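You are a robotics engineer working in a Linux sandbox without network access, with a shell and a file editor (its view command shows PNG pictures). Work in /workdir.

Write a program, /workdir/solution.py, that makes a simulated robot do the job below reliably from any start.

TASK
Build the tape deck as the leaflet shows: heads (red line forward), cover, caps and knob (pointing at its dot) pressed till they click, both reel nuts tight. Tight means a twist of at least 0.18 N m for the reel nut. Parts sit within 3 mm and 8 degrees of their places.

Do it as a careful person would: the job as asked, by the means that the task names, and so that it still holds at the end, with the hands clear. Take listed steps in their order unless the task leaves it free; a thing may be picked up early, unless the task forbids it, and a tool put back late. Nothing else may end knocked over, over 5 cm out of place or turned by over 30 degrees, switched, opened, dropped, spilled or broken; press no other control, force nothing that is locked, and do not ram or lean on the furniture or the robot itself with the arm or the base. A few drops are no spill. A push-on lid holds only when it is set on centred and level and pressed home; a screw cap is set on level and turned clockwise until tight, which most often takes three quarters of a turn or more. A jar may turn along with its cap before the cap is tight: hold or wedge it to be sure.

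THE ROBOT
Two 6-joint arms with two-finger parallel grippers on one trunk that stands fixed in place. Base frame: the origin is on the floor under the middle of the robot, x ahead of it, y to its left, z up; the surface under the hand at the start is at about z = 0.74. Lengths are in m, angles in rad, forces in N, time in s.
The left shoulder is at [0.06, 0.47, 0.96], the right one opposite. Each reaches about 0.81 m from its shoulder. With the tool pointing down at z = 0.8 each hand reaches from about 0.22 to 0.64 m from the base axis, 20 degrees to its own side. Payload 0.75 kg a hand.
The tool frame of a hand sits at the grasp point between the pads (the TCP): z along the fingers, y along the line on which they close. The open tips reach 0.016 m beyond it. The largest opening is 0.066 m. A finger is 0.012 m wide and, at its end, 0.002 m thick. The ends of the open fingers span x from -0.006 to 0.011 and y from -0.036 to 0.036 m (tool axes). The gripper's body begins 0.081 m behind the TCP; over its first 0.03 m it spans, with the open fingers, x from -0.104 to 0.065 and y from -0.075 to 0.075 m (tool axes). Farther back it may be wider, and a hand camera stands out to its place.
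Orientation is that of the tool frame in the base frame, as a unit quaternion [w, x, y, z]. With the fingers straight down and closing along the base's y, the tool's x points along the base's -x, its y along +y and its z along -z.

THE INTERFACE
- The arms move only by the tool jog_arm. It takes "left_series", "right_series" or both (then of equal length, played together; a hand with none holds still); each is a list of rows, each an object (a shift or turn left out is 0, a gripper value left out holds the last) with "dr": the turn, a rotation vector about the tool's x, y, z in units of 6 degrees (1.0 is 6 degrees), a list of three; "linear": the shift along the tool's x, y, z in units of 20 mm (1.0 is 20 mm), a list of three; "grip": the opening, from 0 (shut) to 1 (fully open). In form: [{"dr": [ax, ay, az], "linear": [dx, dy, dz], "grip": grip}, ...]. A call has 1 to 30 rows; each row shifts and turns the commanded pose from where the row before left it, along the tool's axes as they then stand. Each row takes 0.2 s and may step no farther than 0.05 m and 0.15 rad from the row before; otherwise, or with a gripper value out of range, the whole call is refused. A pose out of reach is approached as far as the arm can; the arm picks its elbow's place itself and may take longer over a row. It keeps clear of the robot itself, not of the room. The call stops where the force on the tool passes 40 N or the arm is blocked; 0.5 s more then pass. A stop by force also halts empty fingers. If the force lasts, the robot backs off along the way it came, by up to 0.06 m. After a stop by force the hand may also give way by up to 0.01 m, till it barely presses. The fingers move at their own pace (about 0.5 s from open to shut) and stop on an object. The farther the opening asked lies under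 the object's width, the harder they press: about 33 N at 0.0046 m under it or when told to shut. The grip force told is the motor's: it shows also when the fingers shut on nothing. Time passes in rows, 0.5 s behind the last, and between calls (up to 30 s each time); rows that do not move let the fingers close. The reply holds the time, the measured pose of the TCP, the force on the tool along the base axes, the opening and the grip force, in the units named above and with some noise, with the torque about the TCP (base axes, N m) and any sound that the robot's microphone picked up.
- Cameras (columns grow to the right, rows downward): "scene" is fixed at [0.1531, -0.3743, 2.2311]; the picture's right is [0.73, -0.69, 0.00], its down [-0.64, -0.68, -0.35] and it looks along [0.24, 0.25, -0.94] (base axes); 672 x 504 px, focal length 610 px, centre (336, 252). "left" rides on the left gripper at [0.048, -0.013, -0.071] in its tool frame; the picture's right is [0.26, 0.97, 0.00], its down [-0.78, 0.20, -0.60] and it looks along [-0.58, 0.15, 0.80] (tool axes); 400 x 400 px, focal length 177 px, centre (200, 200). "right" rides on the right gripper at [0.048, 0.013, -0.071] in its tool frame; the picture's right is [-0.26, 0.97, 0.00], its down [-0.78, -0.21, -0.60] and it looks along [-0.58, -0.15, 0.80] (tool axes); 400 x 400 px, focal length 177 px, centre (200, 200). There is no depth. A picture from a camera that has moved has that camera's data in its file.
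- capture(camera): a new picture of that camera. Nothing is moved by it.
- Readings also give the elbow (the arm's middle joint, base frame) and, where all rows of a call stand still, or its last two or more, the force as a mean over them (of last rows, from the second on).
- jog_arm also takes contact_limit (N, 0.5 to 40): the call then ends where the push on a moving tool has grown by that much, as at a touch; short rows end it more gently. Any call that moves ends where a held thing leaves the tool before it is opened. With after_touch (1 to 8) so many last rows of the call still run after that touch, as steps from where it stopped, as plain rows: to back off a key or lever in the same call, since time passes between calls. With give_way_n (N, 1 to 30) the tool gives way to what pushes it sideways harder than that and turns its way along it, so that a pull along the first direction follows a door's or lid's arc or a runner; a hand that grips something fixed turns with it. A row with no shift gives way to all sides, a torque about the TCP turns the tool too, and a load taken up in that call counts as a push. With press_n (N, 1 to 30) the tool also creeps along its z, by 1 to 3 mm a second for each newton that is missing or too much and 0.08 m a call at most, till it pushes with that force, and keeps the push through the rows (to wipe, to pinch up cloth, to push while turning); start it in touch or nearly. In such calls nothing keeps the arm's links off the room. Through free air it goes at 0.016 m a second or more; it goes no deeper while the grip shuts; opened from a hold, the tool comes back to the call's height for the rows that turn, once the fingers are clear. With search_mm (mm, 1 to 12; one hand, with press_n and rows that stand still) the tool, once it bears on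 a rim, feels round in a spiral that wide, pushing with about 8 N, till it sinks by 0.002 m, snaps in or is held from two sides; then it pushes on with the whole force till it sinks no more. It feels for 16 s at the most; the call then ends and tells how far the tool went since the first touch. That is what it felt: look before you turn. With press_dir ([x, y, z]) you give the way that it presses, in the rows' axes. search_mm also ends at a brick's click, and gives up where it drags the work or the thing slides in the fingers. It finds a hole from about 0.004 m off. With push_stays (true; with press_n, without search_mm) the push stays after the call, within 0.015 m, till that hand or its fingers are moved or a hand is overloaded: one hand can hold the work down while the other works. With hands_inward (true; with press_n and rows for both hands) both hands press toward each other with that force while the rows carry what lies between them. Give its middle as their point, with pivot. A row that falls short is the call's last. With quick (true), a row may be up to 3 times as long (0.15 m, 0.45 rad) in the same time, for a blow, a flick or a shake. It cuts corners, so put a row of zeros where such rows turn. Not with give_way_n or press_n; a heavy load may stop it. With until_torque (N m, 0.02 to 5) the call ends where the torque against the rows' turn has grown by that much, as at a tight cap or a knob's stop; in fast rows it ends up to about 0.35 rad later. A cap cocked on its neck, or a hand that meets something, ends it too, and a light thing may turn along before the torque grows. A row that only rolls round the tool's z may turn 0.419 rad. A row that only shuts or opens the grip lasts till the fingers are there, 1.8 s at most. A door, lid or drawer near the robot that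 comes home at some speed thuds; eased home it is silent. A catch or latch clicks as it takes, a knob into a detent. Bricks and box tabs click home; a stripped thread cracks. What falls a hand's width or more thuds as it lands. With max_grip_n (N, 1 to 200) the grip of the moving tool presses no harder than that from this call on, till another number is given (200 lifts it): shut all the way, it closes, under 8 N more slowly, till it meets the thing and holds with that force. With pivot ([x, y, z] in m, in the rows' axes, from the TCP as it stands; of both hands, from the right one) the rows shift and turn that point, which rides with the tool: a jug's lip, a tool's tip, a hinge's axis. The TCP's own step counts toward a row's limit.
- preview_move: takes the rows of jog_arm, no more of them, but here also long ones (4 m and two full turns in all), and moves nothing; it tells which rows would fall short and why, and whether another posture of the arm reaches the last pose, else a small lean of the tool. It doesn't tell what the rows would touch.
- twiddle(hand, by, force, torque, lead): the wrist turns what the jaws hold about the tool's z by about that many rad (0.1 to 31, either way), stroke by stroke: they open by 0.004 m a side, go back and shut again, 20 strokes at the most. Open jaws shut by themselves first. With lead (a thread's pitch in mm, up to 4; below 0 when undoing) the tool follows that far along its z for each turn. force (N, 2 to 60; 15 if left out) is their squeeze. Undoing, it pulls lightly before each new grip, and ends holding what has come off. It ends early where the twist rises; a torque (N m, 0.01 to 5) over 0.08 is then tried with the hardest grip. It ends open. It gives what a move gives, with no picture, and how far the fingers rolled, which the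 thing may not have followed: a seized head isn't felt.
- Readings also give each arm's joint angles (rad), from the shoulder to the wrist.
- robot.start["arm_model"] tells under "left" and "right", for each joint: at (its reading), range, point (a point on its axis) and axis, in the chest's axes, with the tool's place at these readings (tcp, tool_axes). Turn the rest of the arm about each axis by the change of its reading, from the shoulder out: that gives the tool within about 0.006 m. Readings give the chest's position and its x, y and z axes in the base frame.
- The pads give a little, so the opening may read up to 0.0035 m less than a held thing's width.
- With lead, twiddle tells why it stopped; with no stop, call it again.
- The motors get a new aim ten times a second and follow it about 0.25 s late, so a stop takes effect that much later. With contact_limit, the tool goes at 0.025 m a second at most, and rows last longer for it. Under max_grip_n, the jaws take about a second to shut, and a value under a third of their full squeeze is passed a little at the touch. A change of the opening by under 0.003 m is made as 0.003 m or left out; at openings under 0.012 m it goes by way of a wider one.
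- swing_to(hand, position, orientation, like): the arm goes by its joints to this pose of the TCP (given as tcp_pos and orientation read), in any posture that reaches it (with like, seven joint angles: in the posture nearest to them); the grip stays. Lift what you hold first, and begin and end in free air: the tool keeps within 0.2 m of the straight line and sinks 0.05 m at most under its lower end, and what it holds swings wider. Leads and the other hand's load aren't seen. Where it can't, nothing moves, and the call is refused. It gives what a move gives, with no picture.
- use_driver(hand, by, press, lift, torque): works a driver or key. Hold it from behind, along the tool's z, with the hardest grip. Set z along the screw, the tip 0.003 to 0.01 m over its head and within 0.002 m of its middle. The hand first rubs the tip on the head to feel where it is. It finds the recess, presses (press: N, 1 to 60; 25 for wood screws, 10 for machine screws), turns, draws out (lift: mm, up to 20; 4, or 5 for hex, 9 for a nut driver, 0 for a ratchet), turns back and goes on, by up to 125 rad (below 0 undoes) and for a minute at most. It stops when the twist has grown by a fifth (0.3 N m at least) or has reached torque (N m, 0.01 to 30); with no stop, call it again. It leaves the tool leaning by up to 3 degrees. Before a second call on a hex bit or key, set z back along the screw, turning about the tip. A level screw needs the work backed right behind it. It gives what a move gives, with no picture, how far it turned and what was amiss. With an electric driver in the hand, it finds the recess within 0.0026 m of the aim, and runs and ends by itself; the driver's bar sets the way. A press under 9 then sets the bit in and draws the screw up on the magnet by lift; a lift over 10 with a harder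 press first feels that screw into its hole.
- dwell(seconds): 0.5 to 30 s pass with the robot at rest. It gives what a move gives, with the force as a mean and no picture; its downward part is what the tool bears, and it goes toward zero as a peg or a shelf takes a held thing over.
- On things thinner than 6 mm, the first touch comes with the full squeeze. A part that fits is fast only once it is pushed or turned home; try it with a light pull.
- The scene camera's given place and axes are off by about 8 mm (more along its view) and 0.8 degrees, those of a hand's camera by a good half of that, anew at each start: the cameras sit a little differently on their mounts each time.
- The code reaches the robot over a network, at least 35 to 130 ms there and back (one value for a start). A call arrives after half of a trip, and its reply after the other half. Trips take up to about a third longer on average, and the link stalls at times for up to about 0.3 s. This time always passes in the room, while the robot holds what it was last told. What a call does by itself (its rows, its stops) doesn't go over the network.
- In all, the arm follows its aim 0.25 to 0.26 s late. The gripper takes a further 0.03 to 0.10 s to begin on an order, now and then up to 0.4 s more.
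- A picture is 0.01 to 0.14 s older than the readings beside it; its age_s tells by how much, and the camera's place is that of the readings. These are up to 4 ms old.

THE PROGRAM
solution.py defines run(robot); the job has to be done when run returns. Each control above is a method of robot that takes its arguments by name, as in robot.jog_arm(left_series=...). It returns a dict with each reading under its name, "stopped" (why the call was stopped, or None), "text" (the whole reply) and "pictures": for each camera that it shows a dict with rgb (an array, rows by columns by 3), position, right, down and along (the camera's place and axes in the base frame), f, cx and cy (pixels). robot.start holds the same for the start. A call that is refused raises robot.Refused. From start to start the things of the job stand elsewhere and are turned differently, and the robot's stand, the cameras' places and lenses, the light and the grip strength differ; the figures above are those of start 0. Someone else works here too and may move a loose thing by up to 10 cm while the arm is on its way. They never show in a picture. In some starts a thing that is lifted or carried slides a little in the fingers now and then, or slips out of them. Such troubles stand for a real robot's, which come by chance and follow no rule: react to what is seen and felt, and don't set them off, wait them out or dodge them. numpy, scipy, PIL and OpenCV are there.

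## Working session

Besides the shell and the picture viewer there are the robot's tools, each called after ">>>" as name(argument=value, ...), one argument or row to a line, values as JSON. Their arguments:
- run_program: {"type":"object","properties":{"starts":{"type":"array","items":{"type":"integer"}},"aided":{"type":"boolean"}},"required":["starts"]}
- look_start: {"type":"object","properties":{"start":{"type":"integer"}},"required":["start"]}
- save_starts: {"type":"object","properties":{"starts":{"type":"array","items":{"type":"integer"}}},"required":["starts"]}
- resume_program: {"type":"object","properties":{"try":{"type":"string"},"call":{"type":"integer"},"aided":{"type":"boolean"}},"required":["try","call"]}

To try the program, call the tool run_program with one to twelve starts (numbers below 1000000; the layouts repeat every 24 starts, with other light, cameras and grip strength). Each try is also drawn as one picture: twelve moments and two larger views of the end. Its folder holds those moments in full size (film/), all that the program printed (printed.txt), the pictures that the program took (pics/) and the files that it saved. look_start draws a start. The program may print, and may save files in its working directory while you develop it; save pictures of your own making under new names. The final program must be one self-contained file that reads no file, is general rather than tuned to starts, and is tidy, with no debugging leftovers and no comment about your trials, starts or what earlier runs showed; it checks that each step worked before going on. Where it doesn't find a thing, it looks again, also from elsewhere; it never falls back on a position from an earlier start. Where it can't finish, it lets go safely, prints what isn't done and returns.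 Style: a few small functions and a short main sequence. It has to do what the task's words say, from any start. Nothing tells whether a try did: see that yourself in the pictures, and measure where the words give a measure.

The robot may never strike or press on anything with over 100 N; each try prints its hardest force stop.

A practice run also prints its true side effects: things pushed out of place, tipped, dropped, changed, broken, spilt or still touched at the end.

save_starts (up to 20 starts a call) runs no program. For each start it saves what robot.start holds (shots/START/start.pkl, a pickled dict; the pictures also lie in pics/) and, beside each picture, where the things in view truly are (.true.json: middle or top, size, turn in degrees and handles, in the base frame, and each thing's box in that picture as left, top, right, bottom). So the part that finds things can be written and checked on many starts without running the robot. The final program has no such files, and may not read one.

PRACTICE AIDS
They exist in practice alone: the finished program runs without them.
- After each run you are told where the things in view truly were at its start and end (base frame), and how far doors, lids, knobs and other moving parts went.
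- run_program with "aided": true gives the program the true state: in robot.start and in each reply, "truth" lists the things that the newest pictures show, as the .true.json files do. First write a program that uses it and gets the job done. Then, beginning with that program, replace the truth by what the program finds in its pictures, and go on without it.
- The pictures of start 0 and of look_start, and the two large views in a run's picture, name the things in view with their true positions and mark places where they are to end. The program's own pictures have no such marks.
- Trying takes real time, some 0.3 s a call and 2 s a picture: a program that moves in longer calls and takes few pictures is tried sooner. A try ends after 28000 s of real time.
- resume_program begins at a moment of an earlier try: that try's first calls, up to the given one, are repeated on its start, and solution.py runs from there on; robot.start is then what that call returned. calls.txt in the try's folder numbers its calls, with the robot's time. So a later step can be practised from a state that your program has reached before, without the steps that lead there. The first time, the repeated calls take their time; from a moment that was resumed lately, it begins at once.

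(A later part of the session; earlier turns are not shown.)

```bash
cd /workdir && ls src && wc -l src/* && cat src/j_job.py
```

```text
a_base.py
b_room.py
c_arm.py
d_calib.py
e_kinds.py
f_vision.py
g_scene.py
h_plan.py
i_steps.py
j_job.py
   128 src/a_base.py
    89 src/b_room.py
   228 src/c_arm.py
   173 src/d_calib.py
   142 src/e_kinds.py
   174 src/f_vision.py
   266 src/g_scene.py
   380 src/h_plan.py
    35 src/i_steps.py
   678 src/j_job.py
  2293 total


# ---------------------------------------------------------------- keeping track of the parts

SURVEY = [(.15, .1, .33), (-.19, .06, .28), (-.14, .28, .27), (-.12, .48, .27), (.02, .38, .27), (.16, .46, .27), (.14, .26, .27)]


def slanted(azimuth, slope=.8):
    return np.array([slope * np.cos(azimuth), slope * np.sin(azimuth), -1])


class Bench:
    """The two arms and all that is known about the things before them."""

    def __init__(self, robot):
        """The pose self.home is where the deck stood at first; self.slid tells whether the hands have moved it."""
        self.parts, self.mirages, self.dragged, self.heard = [], [], [], []
        self.home, self.slid = np.eye(4), False
        self.arms = Arm(robot, 'left', self.heard), Arm(robot, 'right', self.heard)

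    def room(self, without=None, more=()):
        return room_of([p for p in self.parts if p is not without], more, TABLE_EDGE + self.home[0, 3])

    def clock(self):
        return max(arm.reply['clock'] for arm in self.arms)

    def other(self, arm):
        return self.arms[arm is self.arms[0]]

    def use(self, arm, room):
        """Opens this arm's hand and gets the other arm out of its way."""
        self.other(arm).park(room)
        arm.grip(OPEN)

    def nearest_arm(self, spot):
        return min(self.arms, key=lambda arm: norm(arm.cal[:3] - spot))

    def look(self, views, room, arm=None):
        """Pictures for those of the views (target, distance, direction) that an arm can get."""
        pictures = []
        for target, distance, direction in views:
            looker = arm or self.nearest_arm(target)
            self.use(looker, room)
            try:
                looker.travel(looker.aim_camera(target, distance, room, direction), room)
                pictures.append(looker.snap())
            except Trouble as trouble:
                print(f'One view is left out: {trouble}.')
        if not pictures:
            raise Trouble('no view of that place')
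        return pictures

    def survey(self):
        """Calibrates both arms at the deck and finds the things around it."""
        (left, right), room = self.arms, Room(DECK + UNSEEN)
        of_deck, of_table = [], []
        for arm in (right, left):
            self.use(arm, room)
            of_deck += learn_arm(arm, room)
            if arm is right:
                left.guess_deck(right.shoulder - right.cal[:3])
            of_table += self.look([(np.array([x, -y * arm.side, TABLE]), far, -EZ) for x, y, far in SURVEY], room, arm)
        self.parts.append(find_leaflet(of_deck + of_table))
        of_deck.clear()
        take_stock(of_table, self.parts)
        for kind in missing(self.parts, LARGE):
            self.seek(kind)

    def follow_deck(self):
        """Moves the frame along with the deck; returns whether that had been shifted."""
        picture, = self.look([(np.zeros(3), .36, -EZ)], self.room())
        arm, before = picture.arm, picture.arm.cal
        for jump in (np.zeros(3), spot_deck(picture)):
            arm.cal = before - np.r_[jump, np.zeros(15)]
            doubt = np.diag(np.r_[.03, .03, 1e-6, 1e-6, 1e-6, .1, [1e-6] * 12] ** 2)
            fit, = calibrate(arm, [picture], (arm.cal, doubt), (20, 16, 12, 8, 5, 3, 3))
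            change, arm.cal = twist(arm.cal[:6]) @ inv(twist(before[:6])), before
            say('deck', '%.2f' % fit, untwist(change) * 1e3)
            if fit > .6:
                break
        if fit < .6 or abs(place(change, PLATE_CORNERS) - PLATE_CORNERS).max() < 1.8 * MM:
            return False
        for arm in self.arms:
            arm.cal = np.r_[untwist(change @ twist(arm.cal[:6])), arm.cal[6:]]
        for part in (p for p in self.parts if p.middle[2] < 0 or not over_deck(p.middle)):
            part.pose = change @ part.pose
        self.home = change @ self.home
        say('home', untwist(self.home) * 1e3)
        return True

    def close_views(self, spot, size, sides):
        """Views of a spot from so many sides, as seen from the nearest arm; None is from above."""
        arm = self.nearest_arm(spot)
        outward = np.arctan2(*(spot - arm.cal[:3])[1::-1])
        return [(spot, .14 + .3 * size, -EZ if side is None else slanted(outward + side * arm.side)) for side in sides]

    def inspect(self, suspect):
        """Looks at a part from close by, puts the records right, and returns what truly lies there, if anything."""
        sides = (.9, -.9, 2.6, None) if suspect.kind.endswith(('head', 'cover')) else (.9, -.9, None)
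        room, self.parts = self.room(), [p for p in self.parts if p is not suspect]
        pictures = self.look(self.close_views(suspect.middle, suspect.shape.scale, sides), room)
        part = identify(suspect, pictures, self.parts)
        say('inspected', suspect.kind, suspect.middle * 1e3, '->', part.kind, part.middle * 1e3, 'up', part.pose[2, :3], 'score %.2f' % part.score)
        note(inspected=part.kind, pose=part.pose, score=part.score, views=[p.n for p in pictures])
        faint = part.kind == 'spacer' or norm(part.middle - suspect.middle) < 3 * MM
        known = any(p.fitted and p.kind == part.kind and p.overlaps(part) for p in self.parts)
        if part.score < SURE * (.75 if faint else 1) or known or not possible(part.middle, self.parts):
            return None
        part.checked = True
        self.keep(part)
        return part

    def keep(self, part):
        for new in [part, part.stand()] if part.on_stand() else [part]:
            self.parts = [p for p in self.parts if p.fitted or not p.overlaps(new)] + [new]

    def forget(self, part):
        self.parts = [p for p in self.parts if p is not part]
        self.mirages.append(part)

    def search_views(self, near):
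        """Ever wider sets of views for seeking a part."""
        if near is not None:
            yield [(near, .24, direction) for direction in (slanted(1.2, .5), slanted(-1.2, .5), -EZ)]
        yield [(np.r_[reel.middle[:2], TABLE] - .045 * slanted(a, 1) * [1, 1, 0], .2, slanted(a, 1.2))
               for reel in self.parts if reel.on_stand() for a in (-1.8, -.6, .6, 1.8)] or [(np.zeros(3), .25, -EZ)]
        for azimuth in (.8, -.8, 2.4):
            yield [(np.array([x, side * y, TABLE]), .85 * far, slanted(side * azimuth, .5))
                   for side in (1, -1) for x, y, far in SURVEY + [(0, .05, .3), (.05, .6, .3)]]

    def seek(self, kind, near=None):
        """Looks again from other places and sides till no part of that kind is missing."""
        mirages = list(self.mirages)
        for effort, views in enumerate(self.search_views(near)):
            if not missing(self.parts, [kind]):
                return
            known = [p for p in self.parts if effort < 3 or p.checked or p.kind not in SMALL]
            suspects = Overview(self.look(views, self.room()), known, True).sightings(kind, all_ways(kind))
            say('seek', kind, len(views), *['%s %.2f' % (np.int32(s.middle * 1e3), s.score) for s in suspects[:6]])
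            for suspect in [s for s in suspects if not any(s.overlaps(m) and s.score < m.score + .4 for m in mirages)][:4]:
                mirages.append(suspect)
                with suppress(Trouble):
                    if missing(self.parts, [kind]):
                        self.inspect(suspect)

    def find(self, kind, near):
        """A loose part of that kind, the one nearest to a point, as it lies now."""
        for _ in range(4):
            loose = [p for p in self.parts if p.kind == kind and not p.fitted]
            suspect = min(loose, key=lambda p: norm(p.middle - near), default=None)
            part = suspect and self.inspect(suspect)
            if part and part.kind == kind:
                return part
            self.seek(kind, suspect and suspect.middle)
        raise Failure(f'no {kind} is to be found within reach')

    def examine(self, part, step):
        """Whether the part is at a step's place; if so, its record tells how it sits there."""
        shape, spot = part.shape, step.goal[:3, 3]
        if norm(part.middle[:2] - spot[:2]) > .02:
            return False
        starts = shift(z=np.linspace(-8 * MM * (step.kind == 'reel nut'), step.slide, 12)) @ step.goal
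        if step.kind in REELS:
            starts = np.concatenate(starts[:, None] @ YAWS[:12])
        yaw = .15 if len(alike(step.kind, step.goal)) < len(YAWS) else 0
        for _ in range(2):
            pictures = self.look(self.close_views(spot, shape.scale, (.9, -.9)), self.room())
            pose, score = search(shape, pictures, starts, [MM, MM, 2 * MM, 0, 0, yaw])
            pose, aside = orient(step.kind, pose, pictures), norm(pose[:2, 3] - spot[:2])
            say('examined', step.kind, untwist(inv(step.goal) @ pose) * np.repeat([1e3, 1 / DEG], 3), 'score %.2f' % score)
            note(examined=step.kind, pose=pose, score=score, views=[p.n for p in pictures])
            if (score > LIKELY and aside < 2 * MM) or not self.follow_deck():
                break
        there = score > LIKELY / 2 and aside < 4 * MM
        if there:
            part.pose = pose
        return there


# ---------------------------------------------------------------- handling one part

def approach(move, hull):
    """Brings the open fingers from hovering to either side of the part, unless they come down on something."""
    arm = move.arm
    arm.grip(move.opening)
    tip = place(move.tool(), [TIP_MIDDLE, 0, TIP])
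    clear = move.tool(move.way * (((place(move.pose, hull) - tip) @ move.way).max() + 3 * MM))
    arm.line(clear)
    arm.settle(clear)
    for _ in range(3):
        if (arm.tool() - move.tool())[:3, 3] @ move.way > 1.5 * MM and arm.force @ move.way < 10:
            arm.line(move.tool(), step=.005)
    say('at grasp, miss in tool', untwist(inv(move.tool()) @ arm.tool()) * 1e3)


def withdraw(move):
    move.arm.grip(move.opening)
    move.arm.line(frame(p=HOVER * move.way) @ move.arm.tool())


def gauge(part, move, trust=False):
    """Corrects the grasp by a picture of the part in the fingers; returns whether the part sat otherwise."""
    def cost(poses):
        return surprise(poses, expected, spread[:3] / 2, .08)
    picture, expected, spread = move.arm.snap().from_hand(), inv(move.grasp), np.array([3 * MM, .3 * MM, 3 * MM, 0, .15, 0])
    swung = frame(turn(EY, np.arange(20, 341, 20) * DEG)[:, :3, :3] @ expected[:3, :3], expected[:3, 3])
    seen, score = max((search(part.shape, [picture], starts, spread, 1000, cost=cost) for starts in (expected[None], swung)),
                      key=lambda found: found[1] - cost(found[0][None])[0])
    seen = orient(part.kind, seen, [picture]) if part.kind == 'knob' else seen
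    slid = norm(seen[:3, 3] - expected[:3, 3]) > 3.5 * MM or angle_between(seen[:3, :3].T, expected[:3, :3].T).max() > 7 * DEG
    say('gauge %.2f' % score, 'was %.2f' % agreement(part.shape, expected[None], picture, 2)[0], 'shift', (seen - expected)[:3, 3] * 1e3, 'turn', untwist(seen @ inv(expected))[3:] / DEG, 'SLID' * int(slid), 'w %.1f' % (move.arm.width * 1e3))
    note(gauge=part.kind, inside=expected, seen=seen, score=score)
    if slid or trust or part.is_tipped_cover():
        move.grasp = inv(seen)
    elif part.kind == 'knob':
        move.grasp = inv(frame(seen[:3, :3], expected[:3, 3]))
    move.arm.load = place(inv(move.grasp), part.shape.hull)
    return slid


def pick(bench, part, move):
    """Grasps and lifts the part; the move's grasp then tells how it is held."""
    arm, room = move.arm, bench.room()
    bench.use(arm, room)
    arm.travel(arm.nearest(move.tool(HOVER * move.way), move.q), room)
    spin = 0 if len(alike(part.kind, part.pose)) == len(YAWS) and abs(part.pose[2, 2]) > .99 else .03
    pose, score = search(part.shape, [arm.snap()], move.pose[None], [2 * MM, 2 * MM, 0, 0, 0, spin])
    say('hover', part.kind, 'score %.2f' % score, 'moved', (pose - move.pose)[:3, 3] * 1e3)
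    if score < min(LIKELY, .6 * part.score):
        raise Trouble('it is no longer where it was')
    part.pose = move.pose = pose
    approach(move, part.shape.hull)
    if part.kind == 'full reel' and not move.at_rim:
        arm.press(4, 4)
    arm.grip(0)
    say('gripped', '%.1f of %.1f' % (arm.width * 1e3, move.width * 1e3), 'miss in tool', untwist(inv(move.tool()) @ arm.tool()) * 1e3)
    inside, width = inv(move.grasp), move.width
    inside[[0, 2], 3] = place(inv(arm.tool()), part.middle)[[0, 2]]
    if move.at_rim:
        holds = rim_holds()
        inside, width = inv(holds.frames[np.argmax(holds.frames[:, 2, 1] * move.grasp[2, 1])]), holds.widths[0]
    if not width - 5.5 * MM < arm.width < move.width + 4 * MM:
        withdraw(move)
        raise Trouble('the fingers did not close on it properly')
    move.grasp, move.width = inv(inside), width
    arm.opening, arm.load = width, place(inside, part.shape.hull)


def offset_of(move):
    """How far the held part is from the move's place."""
    return (move.arm.tool() @ inv(move.grasp) - move.pose)[:3, 3]


def line_up(part, move, height, aside=np.zeros(3)):
    """Holds the part steady at that height over the move's place."""
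    goal = move.tool(height * EZ + aside)
    move.arm.line(goal)
    ok = move.arm.settle(goal, point=place(inv(move.tool()), move.pose[:3, 3] - EZ * part.shape.size[2] / 2))
    say('lined up', ok, (move.arm.tool() @ inv(move.grasp) - move.pose)[:3, 3] * 1e3)


def set_down(part, move):
    line_up(part, move, 4 * MM)
    move.arm.line(move.tool(-1.5 * MM * EZ), step=.005)
    say('set down', (move.arm.tool() @ inv(move.grasp) - move.pose)[:3, 3] * 1e3)
    part.pose = move.pose
    withdraw(move)


def leave(part, move, step):
    part.pose = step.goal
    withdraw(move)


def insert(part, move, step):
    """Feels the part into its place, pushes it home and lets go.

    One that has slid off to the side is set on anew, but for the long cover, which would swing round in the fingers.
    """
    arm, release = move.arm, move.pose[2, 3] - step.goal[2, 3]
    move.pose[2, 3] = step.goal[2, 3]
    for reach, sunk in ((4, 3), (4, 2), (7, 2), (10, 2)):
        line_up(part, move, step.slide + 5 * MM)
        arm.press(10 if step.clicks else 4, search_mm=reach)
        say('searched', arm.clicked, (arm.tool() @ inv(move.grasp) - move.pose)[:3, 3] * 1e3, arm.reply['stopped'] and 'sank')
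        centred = norm(offset_of(move)[:2]) < (reach + 1.5) * MM
        if centred and not arm.clicked and offset_of(move)[2] < step.slide - sunk * MM:
            if step.clicks:
                arm.bear_down(28)
            elif offset_of(move)[2] > release + 2 * MM:
                arm.press(4, 12)
            say('pressed', arm.clicked, (arm.tool() @ inv(move.grasp) - move.pose)[:3, 3] * 1e3, arm.reply[arm.name + '_force'])
< truncated lines 314-369 >
...MM
        arm.follow([arm.nearest(move.tool(offset + (step.slide - 3 * MM) * EZ)) for offset in swirl])
        mouth = watch(bench, reel, move) + 6 * MM * EZ - step.goal[:3, 3]
        if norm(mouth[:2]) < 2.5 * MM and mouth[2] < step.slide - 2.5 * MM:
            bench.other(arm).park(bench.room(reel, arm.outlines()))
            arm.line(move.tool(release * EZ), step=3 * MM)
            reel.pose = step.goal
            return withdraw(move)
    raise Trouble('it does not go on')


def deliver(bench, part, plan, move, step, finish=True):
    """Carries the held part to its goal or to a stop on the way."""
    arm = move.arm
    for _ in range(3):
        move, final = plan.next_move(move, finish)
        say('next', final, move.pose[:3, 3] * 1e3, 'up', move.pose[2, :3], 'tool z', move.tool()[:3, 2], 'cost %.1f' % move.cost)
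        arm.travel(arm.nearest(move.tool(HOVER * EZ), move.q), plan.room)
        if move.at_rim or not gauge(part, move):
            break
    if move.at_rim:
        slip_on(bench, part, move, step)
    elif not final:
        set_down(part, move)
    elif part.kind == 'reel nut':
        thread_on(part, move, step)
    else:
        insert(part, move, step)


def let_go(arm, room):
    """Lowers what the hand still holds till it is borne and leaves it there; backs a low hand out of harm's way."""
    with suppress(Trouble):
        if arm.load is not None:
            arm.rise(-max(room.clearance(arm.tool(), arm.opening, arm.load), 0), contact_limit=10)
    with suppress(Trouble):
        arm.grip(max(arm.opening, arm.width + 2 * SPACE[1]))
    for retreat in (arm.tool() @ shift(z=-HOVER), shift(z=HOVER) @ arm.tool()):
        with suppress(Trouble):
            if room.clearance(arm.tool(), arm.opening) < .015:
                arm.line(retreat)


def poise(bench, move):
    """Brings the shut fingertips to just short of where the move has them."""
    arm, room, clear = move.arm, bench.room(), move.tool(3 * MM * move.way)
    bench.use(arm, room)
    arm.travel(arm.nearest(move.tool(HOVER * move.way), move.q), room)
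    arm.grip(0)
    arm.line(clear)
    arm.settle(clear, 1.5 * MM)


def draw_along(arm, offset):
    """Presses the fingertips on what is under them and draws it along, bit by bit; returns how far they went."""
    arm.press(3, 5)
    start, way = arm.tool(), unit(offset)
    gone = np.zeros(3)
    for _ in range(12):
        ahead = frame(p=way * min(gone @ way + .028, norm(offset) + .012)) @ start
        arm.line(ahead, step=.004, press_n=5, press_dir=(-start[2, :3]).tolist())
        gone = place(arm.tool(), TIP * EZ) - place(start, TIP * EZ)
        say('dragged', gone * 1e3, arm.reply[arm.name + '_force'], arm.reply[arm.name + '_ft_torque'])
        if gone @ way > norm(offset) - 5 * MM or gone[2] < -5 * MM:
            break
    arm.ease_off()
    return gone


def drag(bench, part, plan):
    """Brings a part that cannot be grasped into the open, with the shut fingertips behind it or on its top."""
    in_vain = sum(norm(spot - part.middle) < .015 for spot in bench.dragged)
    move, offset = best_drag(plan, bench.room(), 3 * in_vain)
    bench.dragged.append(part.middle.copy())
    say('drag', move.arm.name, 'tool z', move.tool()[:3, 2], 'x', move.tool()[:3, 0], 'at', (move.pose[:3, 3] - part.middle) * 1e3, 'by', offset * 1e3, 'cost %.1f' % move.cost)
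    poise(bench, move)
    if move.pose[2, 3] > part.middle[2]:
        offset = draw_along(move.arm, offset)
    else:
        move.arm.line(move.tool())
        move.arm.line(move.tool(offset + unit(offset) * run_up(part, move, unit(offset))), step=.004)
        say('shoved', (move.arm.tool() - move.tool())[:3, 3] * 1e3, move.arm.force)
    move.arm.line(frame(p=HOVER * move.way) @ move.arm.tool())
    part.pose = shift(*offset[:2]) @ part.pose
    bench.follow_deck()


def haul(moves, distance):
    """Both hands draw what they hold that far along x, no harder than it takes, and bear some of its weight."""
    way, gone, risen = np.sign(distance) * EX, [0., 0.], 0.
    slope = unit(way + .55 * EZ)
    forces = np.array([16 * slope] * 2)
    while gone[-1] < abs(distance) - 3 * MM and risen < .012 and (len(gone) < 20 or gone[-1] > gone[-12] + MM):
        for move, force in zip(moves, forces):
            felt, stretch = move.arm.pull(move.tool(gone[-1] * way), force)
            more = min(3 - (gone[-1] - gone[-2]) / MM, 32 - norm(felt), 400 * (.077 - stretch))
            force += .5 * (felt + norm(felt) * slope) + more * slope
            say('hauled', move.arm.name, '%.0f N %.0f mm' % (norm(force), stretch * 1e3), (move.arm.tool() - move.tool())[:3, 3] * 1e3, felt, move.arm.lag * 1e3)
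        shifts = np.array([(move.arm.tool() - move.tool())[:3, 3] for move in moves])
        gone, risen = gone + [shifts.mean(0) @ way], shifts[:, 2].max()
    for move in moves:
        move.arm.pull(move.arm.tool(), np.zeros(3))


def slide_deck(bench, distance):
    """Slides the heavy deck that far back or forward, with one hand at each spindle; returns whether it has moved."""
    room, bench.slid = bench.room(more=[block((-140, 140), (-6, 6), 400)]), True
    moves = [pulling_move(arm, spindle, room) for arm, spindle in zip(bench.arms, SPINDLES)]
    for arm in bench.arms:
        bench.use(arm, bench.room())
    for move in moves:
        say('pull with', move.arm.name, 'tool z', move.tool()[:3, 2], 'y', move.tool()[:3, 1], 'cost %.1f' % move.cost)
        move.arm.travel(move.arm.nearest(move.tool(HOVER * EZ), move.q), room)
        approach(move, SHAPES['spindle'].hull)
        move.arm.grip(0)
        if move.arm.width < 4 * MM:
            raise Trouble('the fingers have missed a spindle')
    try:
        haul(moves, distance)
    except Trouble:
        for arm in bench.arms:
            arm.lag = SAG
    for move in moves:
        withdraw(move)
    return bench.follow_deck()


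def uncover(bench, part, reel, step):
    """Puts aside the reel that a part lies under; if it was fitted, the part is put aside too and the reel fitted again."""
    fitted, reel.fitted, refit = reel.fitted, False, next(s for s in STEPS if s.kind == reel.kind)
    try:
        for thing, its_step in ((reel, refit), (part, step))[:1 + fitted]:
            carry(bench, bench.find(thing.kind, thing.middle), its_step, 0, finish=False)
    except Trouble as trouble:
        recover(bench, part.kind, trouble)
    if fitted:
        do_step(bench, refit)


def make_room(bench, part, plan, step):
    """Frees a part that cannot be grasped: the deck close before it is moved, or it is drawn out, or a reel over it is taken away."""
    over = [p for p in bench.parts if p.kind in REELS and p.middle[2] > part.top()
            and norm((p.middle - part.middle)[:2]) < (.069 if p.fitted else .095)]
    in_line = [p for p in bench.parts if abs(p.middle[1]) < PLATE[1] + .03 and p.middle[2] < 0]
    leeway = -PLATE[0] - bench.room().edge - .01 - max([.01] + [p.shape.size[0] for p in in_line if p.middle[0] < 0])
    behind, spindles_free = part in in_line and part.middle[0] > PLATE[0], step.goal[0, 3] < 0
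    with suppress(Unreachable):
        if behind and spindles_free and leeway > .01 and slide_deck(bench, -min(leeway, .03)):
            return
    try:
        drag(bench, part, plan)
    except Unreachable:
        if not over:
            raise
        uncover(bench, part, over[0], step)


def first_plan(bench, part, step, whim, finish):
    """A plan and its first move. A reel that stands free may be taken by its rim, which suits the full one best."""
    free_rim = finish and part.kind in REELS and (part.on_stand() or part.pose[2, 2] < .97)
    for by_rim in [part.kind == 'full reel', part.kind != 'full reel'] if free_rim else [False]:
        plan = Plan(bench.arms, part, step, bench.room(part), whim, by_rim)
        move = plan.first_move()
        if np.isfinite(move.cost):
            break
    return plan, move


def carry(bench, part, step, whim, finish=True):
    """Takes the part one grasp further towards its goal, or only puts it aside."""
    plan, move = first_plan(bench, part, step, whim, finish)
    if np.isinf(move.cost) and (part.kind.endswith('head') or part.is_tipped_cover()):
        move, finish = plan.edge_move(), False
        say('by its edges')
    arm = move.arm
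    bench.heard.clear()
    if np.isinf(move.cost):
        return make_room(bench, part, plan, step)
    say('move', arm.name, 'tool z', move.tool()[:3, 2], 'x', move.tool()[:3, 0], 'way', move.way, 'cost %.1f' % move.cost)
    pick(bench, part, move)
    try:
        arm.line(frame(p=HOVER * (EZ if move.at_rim else move.way)) @ arm.tool())
        if not move.at_rim:
            gauge(part, move)
        deliver(bench, part, plan, move, step, finish)
    except Trouble:
        if arm.load is not None and not move.at_rim:
            with suppress(Trouble):
                arm.rise(.02)
                deliver(bench, part, plan, move, step, finish=False)
        spot = place(arm.tool() @ inv(move.grasp), [0, 0, 0])
        part.pose = shift(*spot[:2], floors(part.kind, spot, [])[-1]) @ rests(part.kind)[0]
        raise


def push_home(bench, part, step, whim):
    """Presses with the shut fingers on the part's top, beside the post if one stands out of it."""
    moves = touch_moves(bench.arms, part, bench.room(part), whim, [0 * EZ] if step.clicks else circle(.38 * part.shape.size[0], 8))
    move = min(moves, key=lambda move: move.cost + whim * RANDOM.random())
    poise(bench, move)
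    move.arm.press(3, 5)
    move.arm.bear_down(30 if step.clicks else 8)
    say('pushed home', move.arm.clicked, (move.arm.tool() - move.tool())[:3, 3] * 1e3, move.arm.reply[move.arm.name + '_force'])
    move.arm.rise(HOVER)


def take_hold(bench, part, move):
    """Brings the open fingers to either side of a part that is to be turned."""
    bench.use(move.arm, bench.room())
    move.arm.travel(move.arm.nearest(move.tool(HOVER * EZ), move.q), bench.room())
    approach(move, part.shape.hull)


def point_knob(bench, knob, step):
    """Turns the seated knob towards its dot."""
    angle = np.clip(untwist(step.goal @ inv(knob.pose))[5], -.5, .5)
    poses = knob.pose @ turn(EZ, np.linspace(0, angle, 8))
    move = turning_move(bench.arms, poses, bench.room(knob))
    take_hold(bench, knob, move)
    move.arm.grip(0)
    move.arm.follow([move.arm.nearest(pose @ move.grasp) for pose in poses[1:]])
    say('pointed', angle / DEG)
    withdraw(move)


def tighten(bench, nut):
    """Turns the nut clockwise, stroke by stroke; returns whether it has resisted twice running."""
    move, sweep = screw_stroke(bench.arms, shift(*nut.middle[:2], np.clip(nut.middle[2], NUT_TIGHT + 2 * MM, NUT_TIGHT + 6 * MM)), bench.room(nut))
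    arm, resisted = move.arm, 0
    move.opening += 6 * MM
    say('stroke', arm.name, 'sweep %.0f' % (sweep / DEG), 'tool z', move.tool()[:3, 2], 'cost %.1f' % move.cost)
    take_hold(bench, nut, move)
    path = [move.q]
    for angle in np.arange(4 * DEG, sweep, 4 * DEG):
        path.append(arm.nearest(move.pose @ turn(EZ, -angle) @ move.grasp, path[-1]))
    for _ in range(int(45 / sweep)):
        arm.grip(0)
        if arm.width < nut.shape.size[0] - 6 * MM:
            break
        start = arm.tool()
        stopped = arm.follow(path[1:], until_torque=.3)['stopped']
        say('turned', untwist(arm.tool() @ inv(start))[3:] / DEG, 'tip', place(arm.tool(), [TIP_MIDDLE, 0, TIP]) * 1e3, 'w %.1f' % (arm.width * 1e3), arm.reply[arm.name + '_force'], arm.reply[arm.name + '_ft_torque'], stopped)
        arm.grip(move.opening)
        resisted = resisted + 1 if stopped else 0
        if resisted == 2:
            break
        arm.follow(path[np.argmin(abs(np.array(path) - arm.q).sum(1)):0:-2] + path[:1])
        if norm(arm.tool()[:3, 3] - move.tool()[:3, 3]) > 2.5 * MM:
            arm.line(move.tool())
    withdraw(move)
    return resisted == 2


# ---------------------------------------------------------------- the job

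PATIENCE = 1500     # seconds that one part may take


def recover(bench, thing, trouble):
    print(f'Trouble with the {thing}: {trouble}.')
    say('TROUBLE', trouble)
    for arm in bench.arms:
        let_go(arm, bench.room())
    with suppress(Trouble):
        bench.follow_deck()


def put_back(bench):
    """Slides the deck back if it has been drawn forward."""
    for _ in range(5):
        try:
            if bench.slid and bench.home[0, 3] > .018:
                slide_deck(bench, min(bench.home[0, 3] - .008, .04))
        except Trouble as trouble:
            recover(bench, 'deck', trouble)
    bench.slid = False


def do_step(bench, step):
    """Brings a part to the step's place, in as many grasps as it takes, and makes it sit right down, click or hold tight."""
    part, setbacks, pushes, tight = None, [], 0, step.kind != 'reel nut'
    deadline = bench.clock() + PATIENCE
    for _ in range(30):
        if bench.clock() > deadline:
            break
        try:
            if not (part and bench.examine(part, step)):
                part, pushes = bench.find(step.kind, part.middle if part else step.goal[:3, 3]), 0
                carry(bench, part, step, len(setbacks))
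            elif (bench.arms[0].clicked if step.clicks else tight) and part.middle[2] < step.home + (2 + .5 * pushes) * MM:
                if step.kind != 'knob' or step.askew(part.pose) < 4 * DEG:
                    part.fitted = part.checked = True
                    return put_back(bench)
                point_knob(bench, part, step)
            elif pushes < step.pushes(part.pose):
                pushes += 1
                if step.kind == 'reel nut':
                    tight = tighten(bench, part)
                else:
                    push_home(bench, part, step, pushes - 1)
            elif step.kind == 'reel nut' or bench.arms[0].clicked:
                break
            else:
                pushes = 0
                carry(bench, part, step, len(setbacks) + 1)
        except Trouble as trouble:
            recover(bench, step.kind, trouble)
            setbacks.append(type(trouble))
            if setbacks[-3:] == [Unreachable] * 3 and not pushes:
                bench.forget(part)
                part = None
    raise Failure(f'the {step.kind} does not go home')


def run(robot):
    bench, steps = Bench(robot), list(STEPS)
    try:
        bench.survey()
        while steps:
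            do_step(bench, steps[0])
            print(f'The {steps.pop(0).kind} is fitted.')
    except Exception as trouble:
        print(f'Stopped: {trouble}. Not fitted: {", ".join(step.kind for step in steps)}.')
    for arm in bench.arms:
        with suppress(Trouble, robot.Refused):
            let_go(arm, bench.room())
    with suppress(robot.Refused):
        put_back(bench)
    for arm in bench.arms:
        with suppress(Trouble, robot.Refused):
            arm.park(bench.room())
```

```bash
cd /workdir && awk '{print $1,$2,$4}' runs/055_start198/calls.txt | sed -n 120,330p | awk '{printf "%s:%s:%s ", $1,$2,substr($3,1,1)}' ; echo; ls runs/055_start198/pics | grep png | sed -n 60,130p | tr '\n' ' '; cat dev/cfg.py; cat dev/hooks.py | head -120
```

```text
120:259.9:j 121:261.2:j 122:264.6:j 123:264.9:c 124:268.5:j 125:269.7:j 126:274.8:j 127:274.9:c 128:281.2:j 129:281.3:c 130:285.0:j 131:285.2:c 132:286.9:j 133:287.0:c 134:289.9:j 135:290.1:c 136:293.4:j 137:293.5:c 138:298.0:j 139:298.1:c 140:301.8:j 141:301.9:c 142:307.4:j 143:307.6:c 144:309.9:j 145:310.1:c 146:311.6:j 147:311.8:c 148:314.9:j 149:315.1:c 150:317.7:j 151:317.8:c 152:320.5:j 153:320.7:c 154:322.2:j 155:322.3:c 156:341.0:j 157:341.9:j 158:343.1:j 159:344.6:j 160:346.4:j 161:348.1:j 162:349.1:j 163:351.4:j 164:353.6:j 165:354.4:j 166:355.8:j 167:360.7:j 168:361.7:j 169:365.2:j 170:365.4:c 171:369.0:j 172:370.2:j 173:373.7:j 174:374.7:j 175:377.6:j 176:378.7:j 177:381.8:j 178:383.9:j 179:390.7:j 180:391.9:j 181:392.0:c 182:395.9:j 183:396.1:c 184:399.8:j 185:399.9:c 186:406.7:j 187:408.4:j 188:408.5:c 189:411.8:j 190:412.0:c 191:415.2:j 192:415.4:c 193:419.9:j 194:420.1:c 195:423.3:j 196:423.5:c 197:425.9:j 198:426.1:c 199:428.1:j 200:428.3:c 201:429.8:j 202:429.9:c 203:432.6:j 204:432.8:c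 205:435.0:j 206:435.2:c 207:437.2:j 208:437.4:c 209:438.9:j 210:439.0:c 211:451.9:j 212:453.1:j 213:454.6:j 214:456.2:j 215:457.9:j 216:459.5:j 217:461.2:j 218:462.2:j 219:464.4:j 220:466.8:j 221:467.7:j 222:469.1:j 223:474.0:j 224:477.5:j 225:477.6:c 226:481.1:j 227:482.4:j 228:489.1:j 229:491.0:j 230:491.1:c 231:495.4:j 232:495.6:c 233:498.8:j 234:499.0:c 235:500.4:j 236:500.6:c 237:503.3:j 238:503.4:c 239:508.9:j 240:509.0:c 241:513.1:j 242:513.3:c 243:522.9:j 244:526.0:j 245:526.1:c 246:528.1:j 247:528.3:c 248:530.4:j 249:530.5:c 250:532.0:j 251:532.1:c 252:535.4:j 253:535.6:c 254:537.6:j 255:537.8:c 256:539.9:j 257:540.0:c 258:541.7:j 259:541.8:c 260:555.0:j 261:556.2:j 262:557.6:j 263:559.3:j 264:560.9:j 265:562.0:j 266:564.2:j 267:566.5:j 268:567.6:j 269:569.0:j 270:573.7:j 271:574.8:j 272:578.2:j 273:578.4:c 274:581.9:j 275:583.1:j 276:589.9:j 277:593.1:j 278:593.3:c 279:596.9:j 280:597.1:c 281:600.3:j 282:600.4:c 283:602.1:j 284:602.2:c 285:605.9:j 286:606.0:c 287:608.3:j 288:608.5:c 289:611.0:j 290:611.1:c 291:614.8:j 292:615.0:c 293:620.9:j 294:621.1:c 295:627.0:j 296:627.1:c 297:628.8:j 298:629.0:c 299:632.2:j 300:632.4:c 301:638.3:j 302:638.4:c 303:644.3:j 304:644.4:c 305:646.1:j 306:646.2:c 307:662.7:j 308:665.4:j 309:666.6:j 310:668.1:j 311:669.7:j 312:671.4:j 313:673.0:j 314:674.7:j 315:676.3:j 316:677.9:j 317:679.6:j 318:680.6:j 319:682.9:j 320:685.3:j 321:686.3:j 322:687.8:j 323:692.3:j 324:693.3:j 325:696.8:j 326:697.0:c 327:700.5:j 328:702.0:j 329:706.5:j 330:706.7:c 
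165_left.png 167_left.png 169_left.png 172_left.png 174_left.png 176_left.png 178_left.png 180_left.png 183_left.png 185_left.png 187_left.png 204_right.png 216_left.png 218_left.png 220_left.png 224_left.png 226_left.png 228_left.png 230_left.png 232_left.png 234_left.png 237_left.png 239_left.png 241_left.png 243_left.png 245_left.png 247_left.png 264_right.png 269_left.png 271_left.png 273_left.png 275_left.png 278_left.png 280_left.png 282_left.png 285_left.png 287_left.png 290_left.png 292_left.png 294_left.png 296_left.png 298_left.png 300_left.png 315_right.png 321_left.png 323_left.png 325_left.png 327_left.png 329_left.png 331_left.png 333_left.png 335_left.png 337_left.png 340_left.png 342_left.png 344_left.png 346_left.png 348_left.png 350_left.png 371_right.png 376_left.png 378_left.png 380_left.png 383_left.png 385_left.png 387_left.png 389_left.png 392_left.png 394_left.png 396_left.png 398_left.png RESUME, INSPECT, ONLY, CACHE, LIMIT, GO_ON, FORCE = None, False, None, False, 1500, True, False


# ==== development hooks
import pickle, time, sys, glob, os, traceback
np.set_printoptions(precision=2, suppress=True, linewidth=220)
_log = open('dev.txt', 'w'); _calls = open('jog.txt', 'w'); _meta = open('meta.pkl', 'wb'); _state = dict(n=0, clock=0, truth=None)
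def say(*a): print('%4d %5.0f' % (_state['n'], _state['clock']), *a, file=_log, flush=True)
def note(**k): pickle.dump(dict(k, n=_state['n']), _meta); _meta.flush()
class Proxy:
    def __init__(self, robot): self.robot, self.start, self.Refused = robot, robot.start, robot.Refused
    def __getattr__(self, name):
        def call(**k):
            if _state['clock'] > _state.get('limit', 1e9): raise TimeoutError('dev time limit')
            r = getattr(self.robot, name)(**k); _state['n'] += 1; _state['clock'] = r.get('clock', _state['clock']); _state['truth'] = r.get('truth'); return r
        return call
_snap = Arm.snap
def _snap2(self):
    p = _snap(self); p.n = _state['n']
    note(pic=True, arm=self.name, q=p.q, width=p.width, f=p.focal, cal=self.cal, mount=self.nominal_mount, white=getattr(self, 'white', None), by=sys._getframe(1).f_code.co_name + '<' + sys._getframe(2).f_code.co_name, truth=_state['truth'])
    return p
Arm.snap = _snap2
_jog = Arm.jog
def _jog2(self, rows, **o):
    try: r = _jog(self, rows, **o)
    except Trouble: _logjog(self, self.reply, rows, o); raise
    _logjog(self, r, rows, o); return r
def _logjog(self, r, rows, o):
    o = {k: v for k, v in o.items() if k not in ('press_dir', 'pivot')}
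    print(_state['n'], r['clock'], self.name[0], sys._getframe(2).f_code.co_name, len(rows), o or '', r['stopped'] or '', 'q', np.round(self.q * 1e3).astype(int), 'tip', place(self.tool(), [TIP_MIDDLE, 0, TIP]) * 1e3, 'w %.1f' % (self.width * 1e3), 'F', r[self.name + '_force'], 'T', r[self.name + '_ft_torque'], 'G', r[self.name + '_grip_force'],
          '|', ' / '.join(l for l in r['text'].split('\n') if not l.startswith(('left_', 'right_', 'chest', 'clock'))), file=_calls, flush=True)
Arm.jog = _jog2
def _signature(rgb): return cv2.resize(np.float32(rgb), (32, 24), interpolation=cv2.INTER_AREA)
def save(job, name):
    pickle.dump(dict(sig=_state.get('sig'), n=_state['n'], arms=[{k: v for k, v in a.__dict__.items() if k in ('cal', 'doubt', 'nominal_mount', 'white', 'lag', 'opening', 'load', 'q', 'width')} for a in job.arms],
                     parts=[{k: v for k, v in p.__dict__.items() if k != 'shape'} for p in job.parts]), open(name, 'wb'))
def load(job, D, moving=False):
    for a, d in zip(job.arms, D['arms']): a.__dict__.update({k: v for k, v in d.items() if moving or k in ('cal', 'doubt', 'nominal_mount', 'white')})
    job.parts = []
    for d in D['parts']: p = Part(d['kind'], d['pose'], d['score']); p.__dict__.update(d); job.parts.append(p)
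def begin(robot):
    """A job after its survey, from an earlier run of this start if there is one."""
    sig = _signature(robot.start['pictures']['scene']['rgb']); job = Bench(Proxy(robot))
    for f in sorted(glob.glob('/workdir/runs/*/inspected.pkl'))[::-1] * CACHE + sorted(glob.glob('/workdir/runs/*/stock.pkl'))[::-1] * CACHE:
        g = os.path.dirname(f) + '/pics/000_scene.png'
        if os.path.exists(g) and abs(_signature(cv2.imread(g)[..., ::-1]) - sig).mean() < .7:
            D = pickle.load(open(f, 'rb'))
            load(job, D); say('loaded', f); _state['start'] = int(f.split('start')[-1].split('/')[0])
            for a in job.arms: a.park(job.room())
            return job
    job.survey(); save(job, 'stock.pkl'); return job
_print = print
def print(*a, **k):
    if 'file' in k: _print(*a, **k)
    else: say('PRINT', *a)
```

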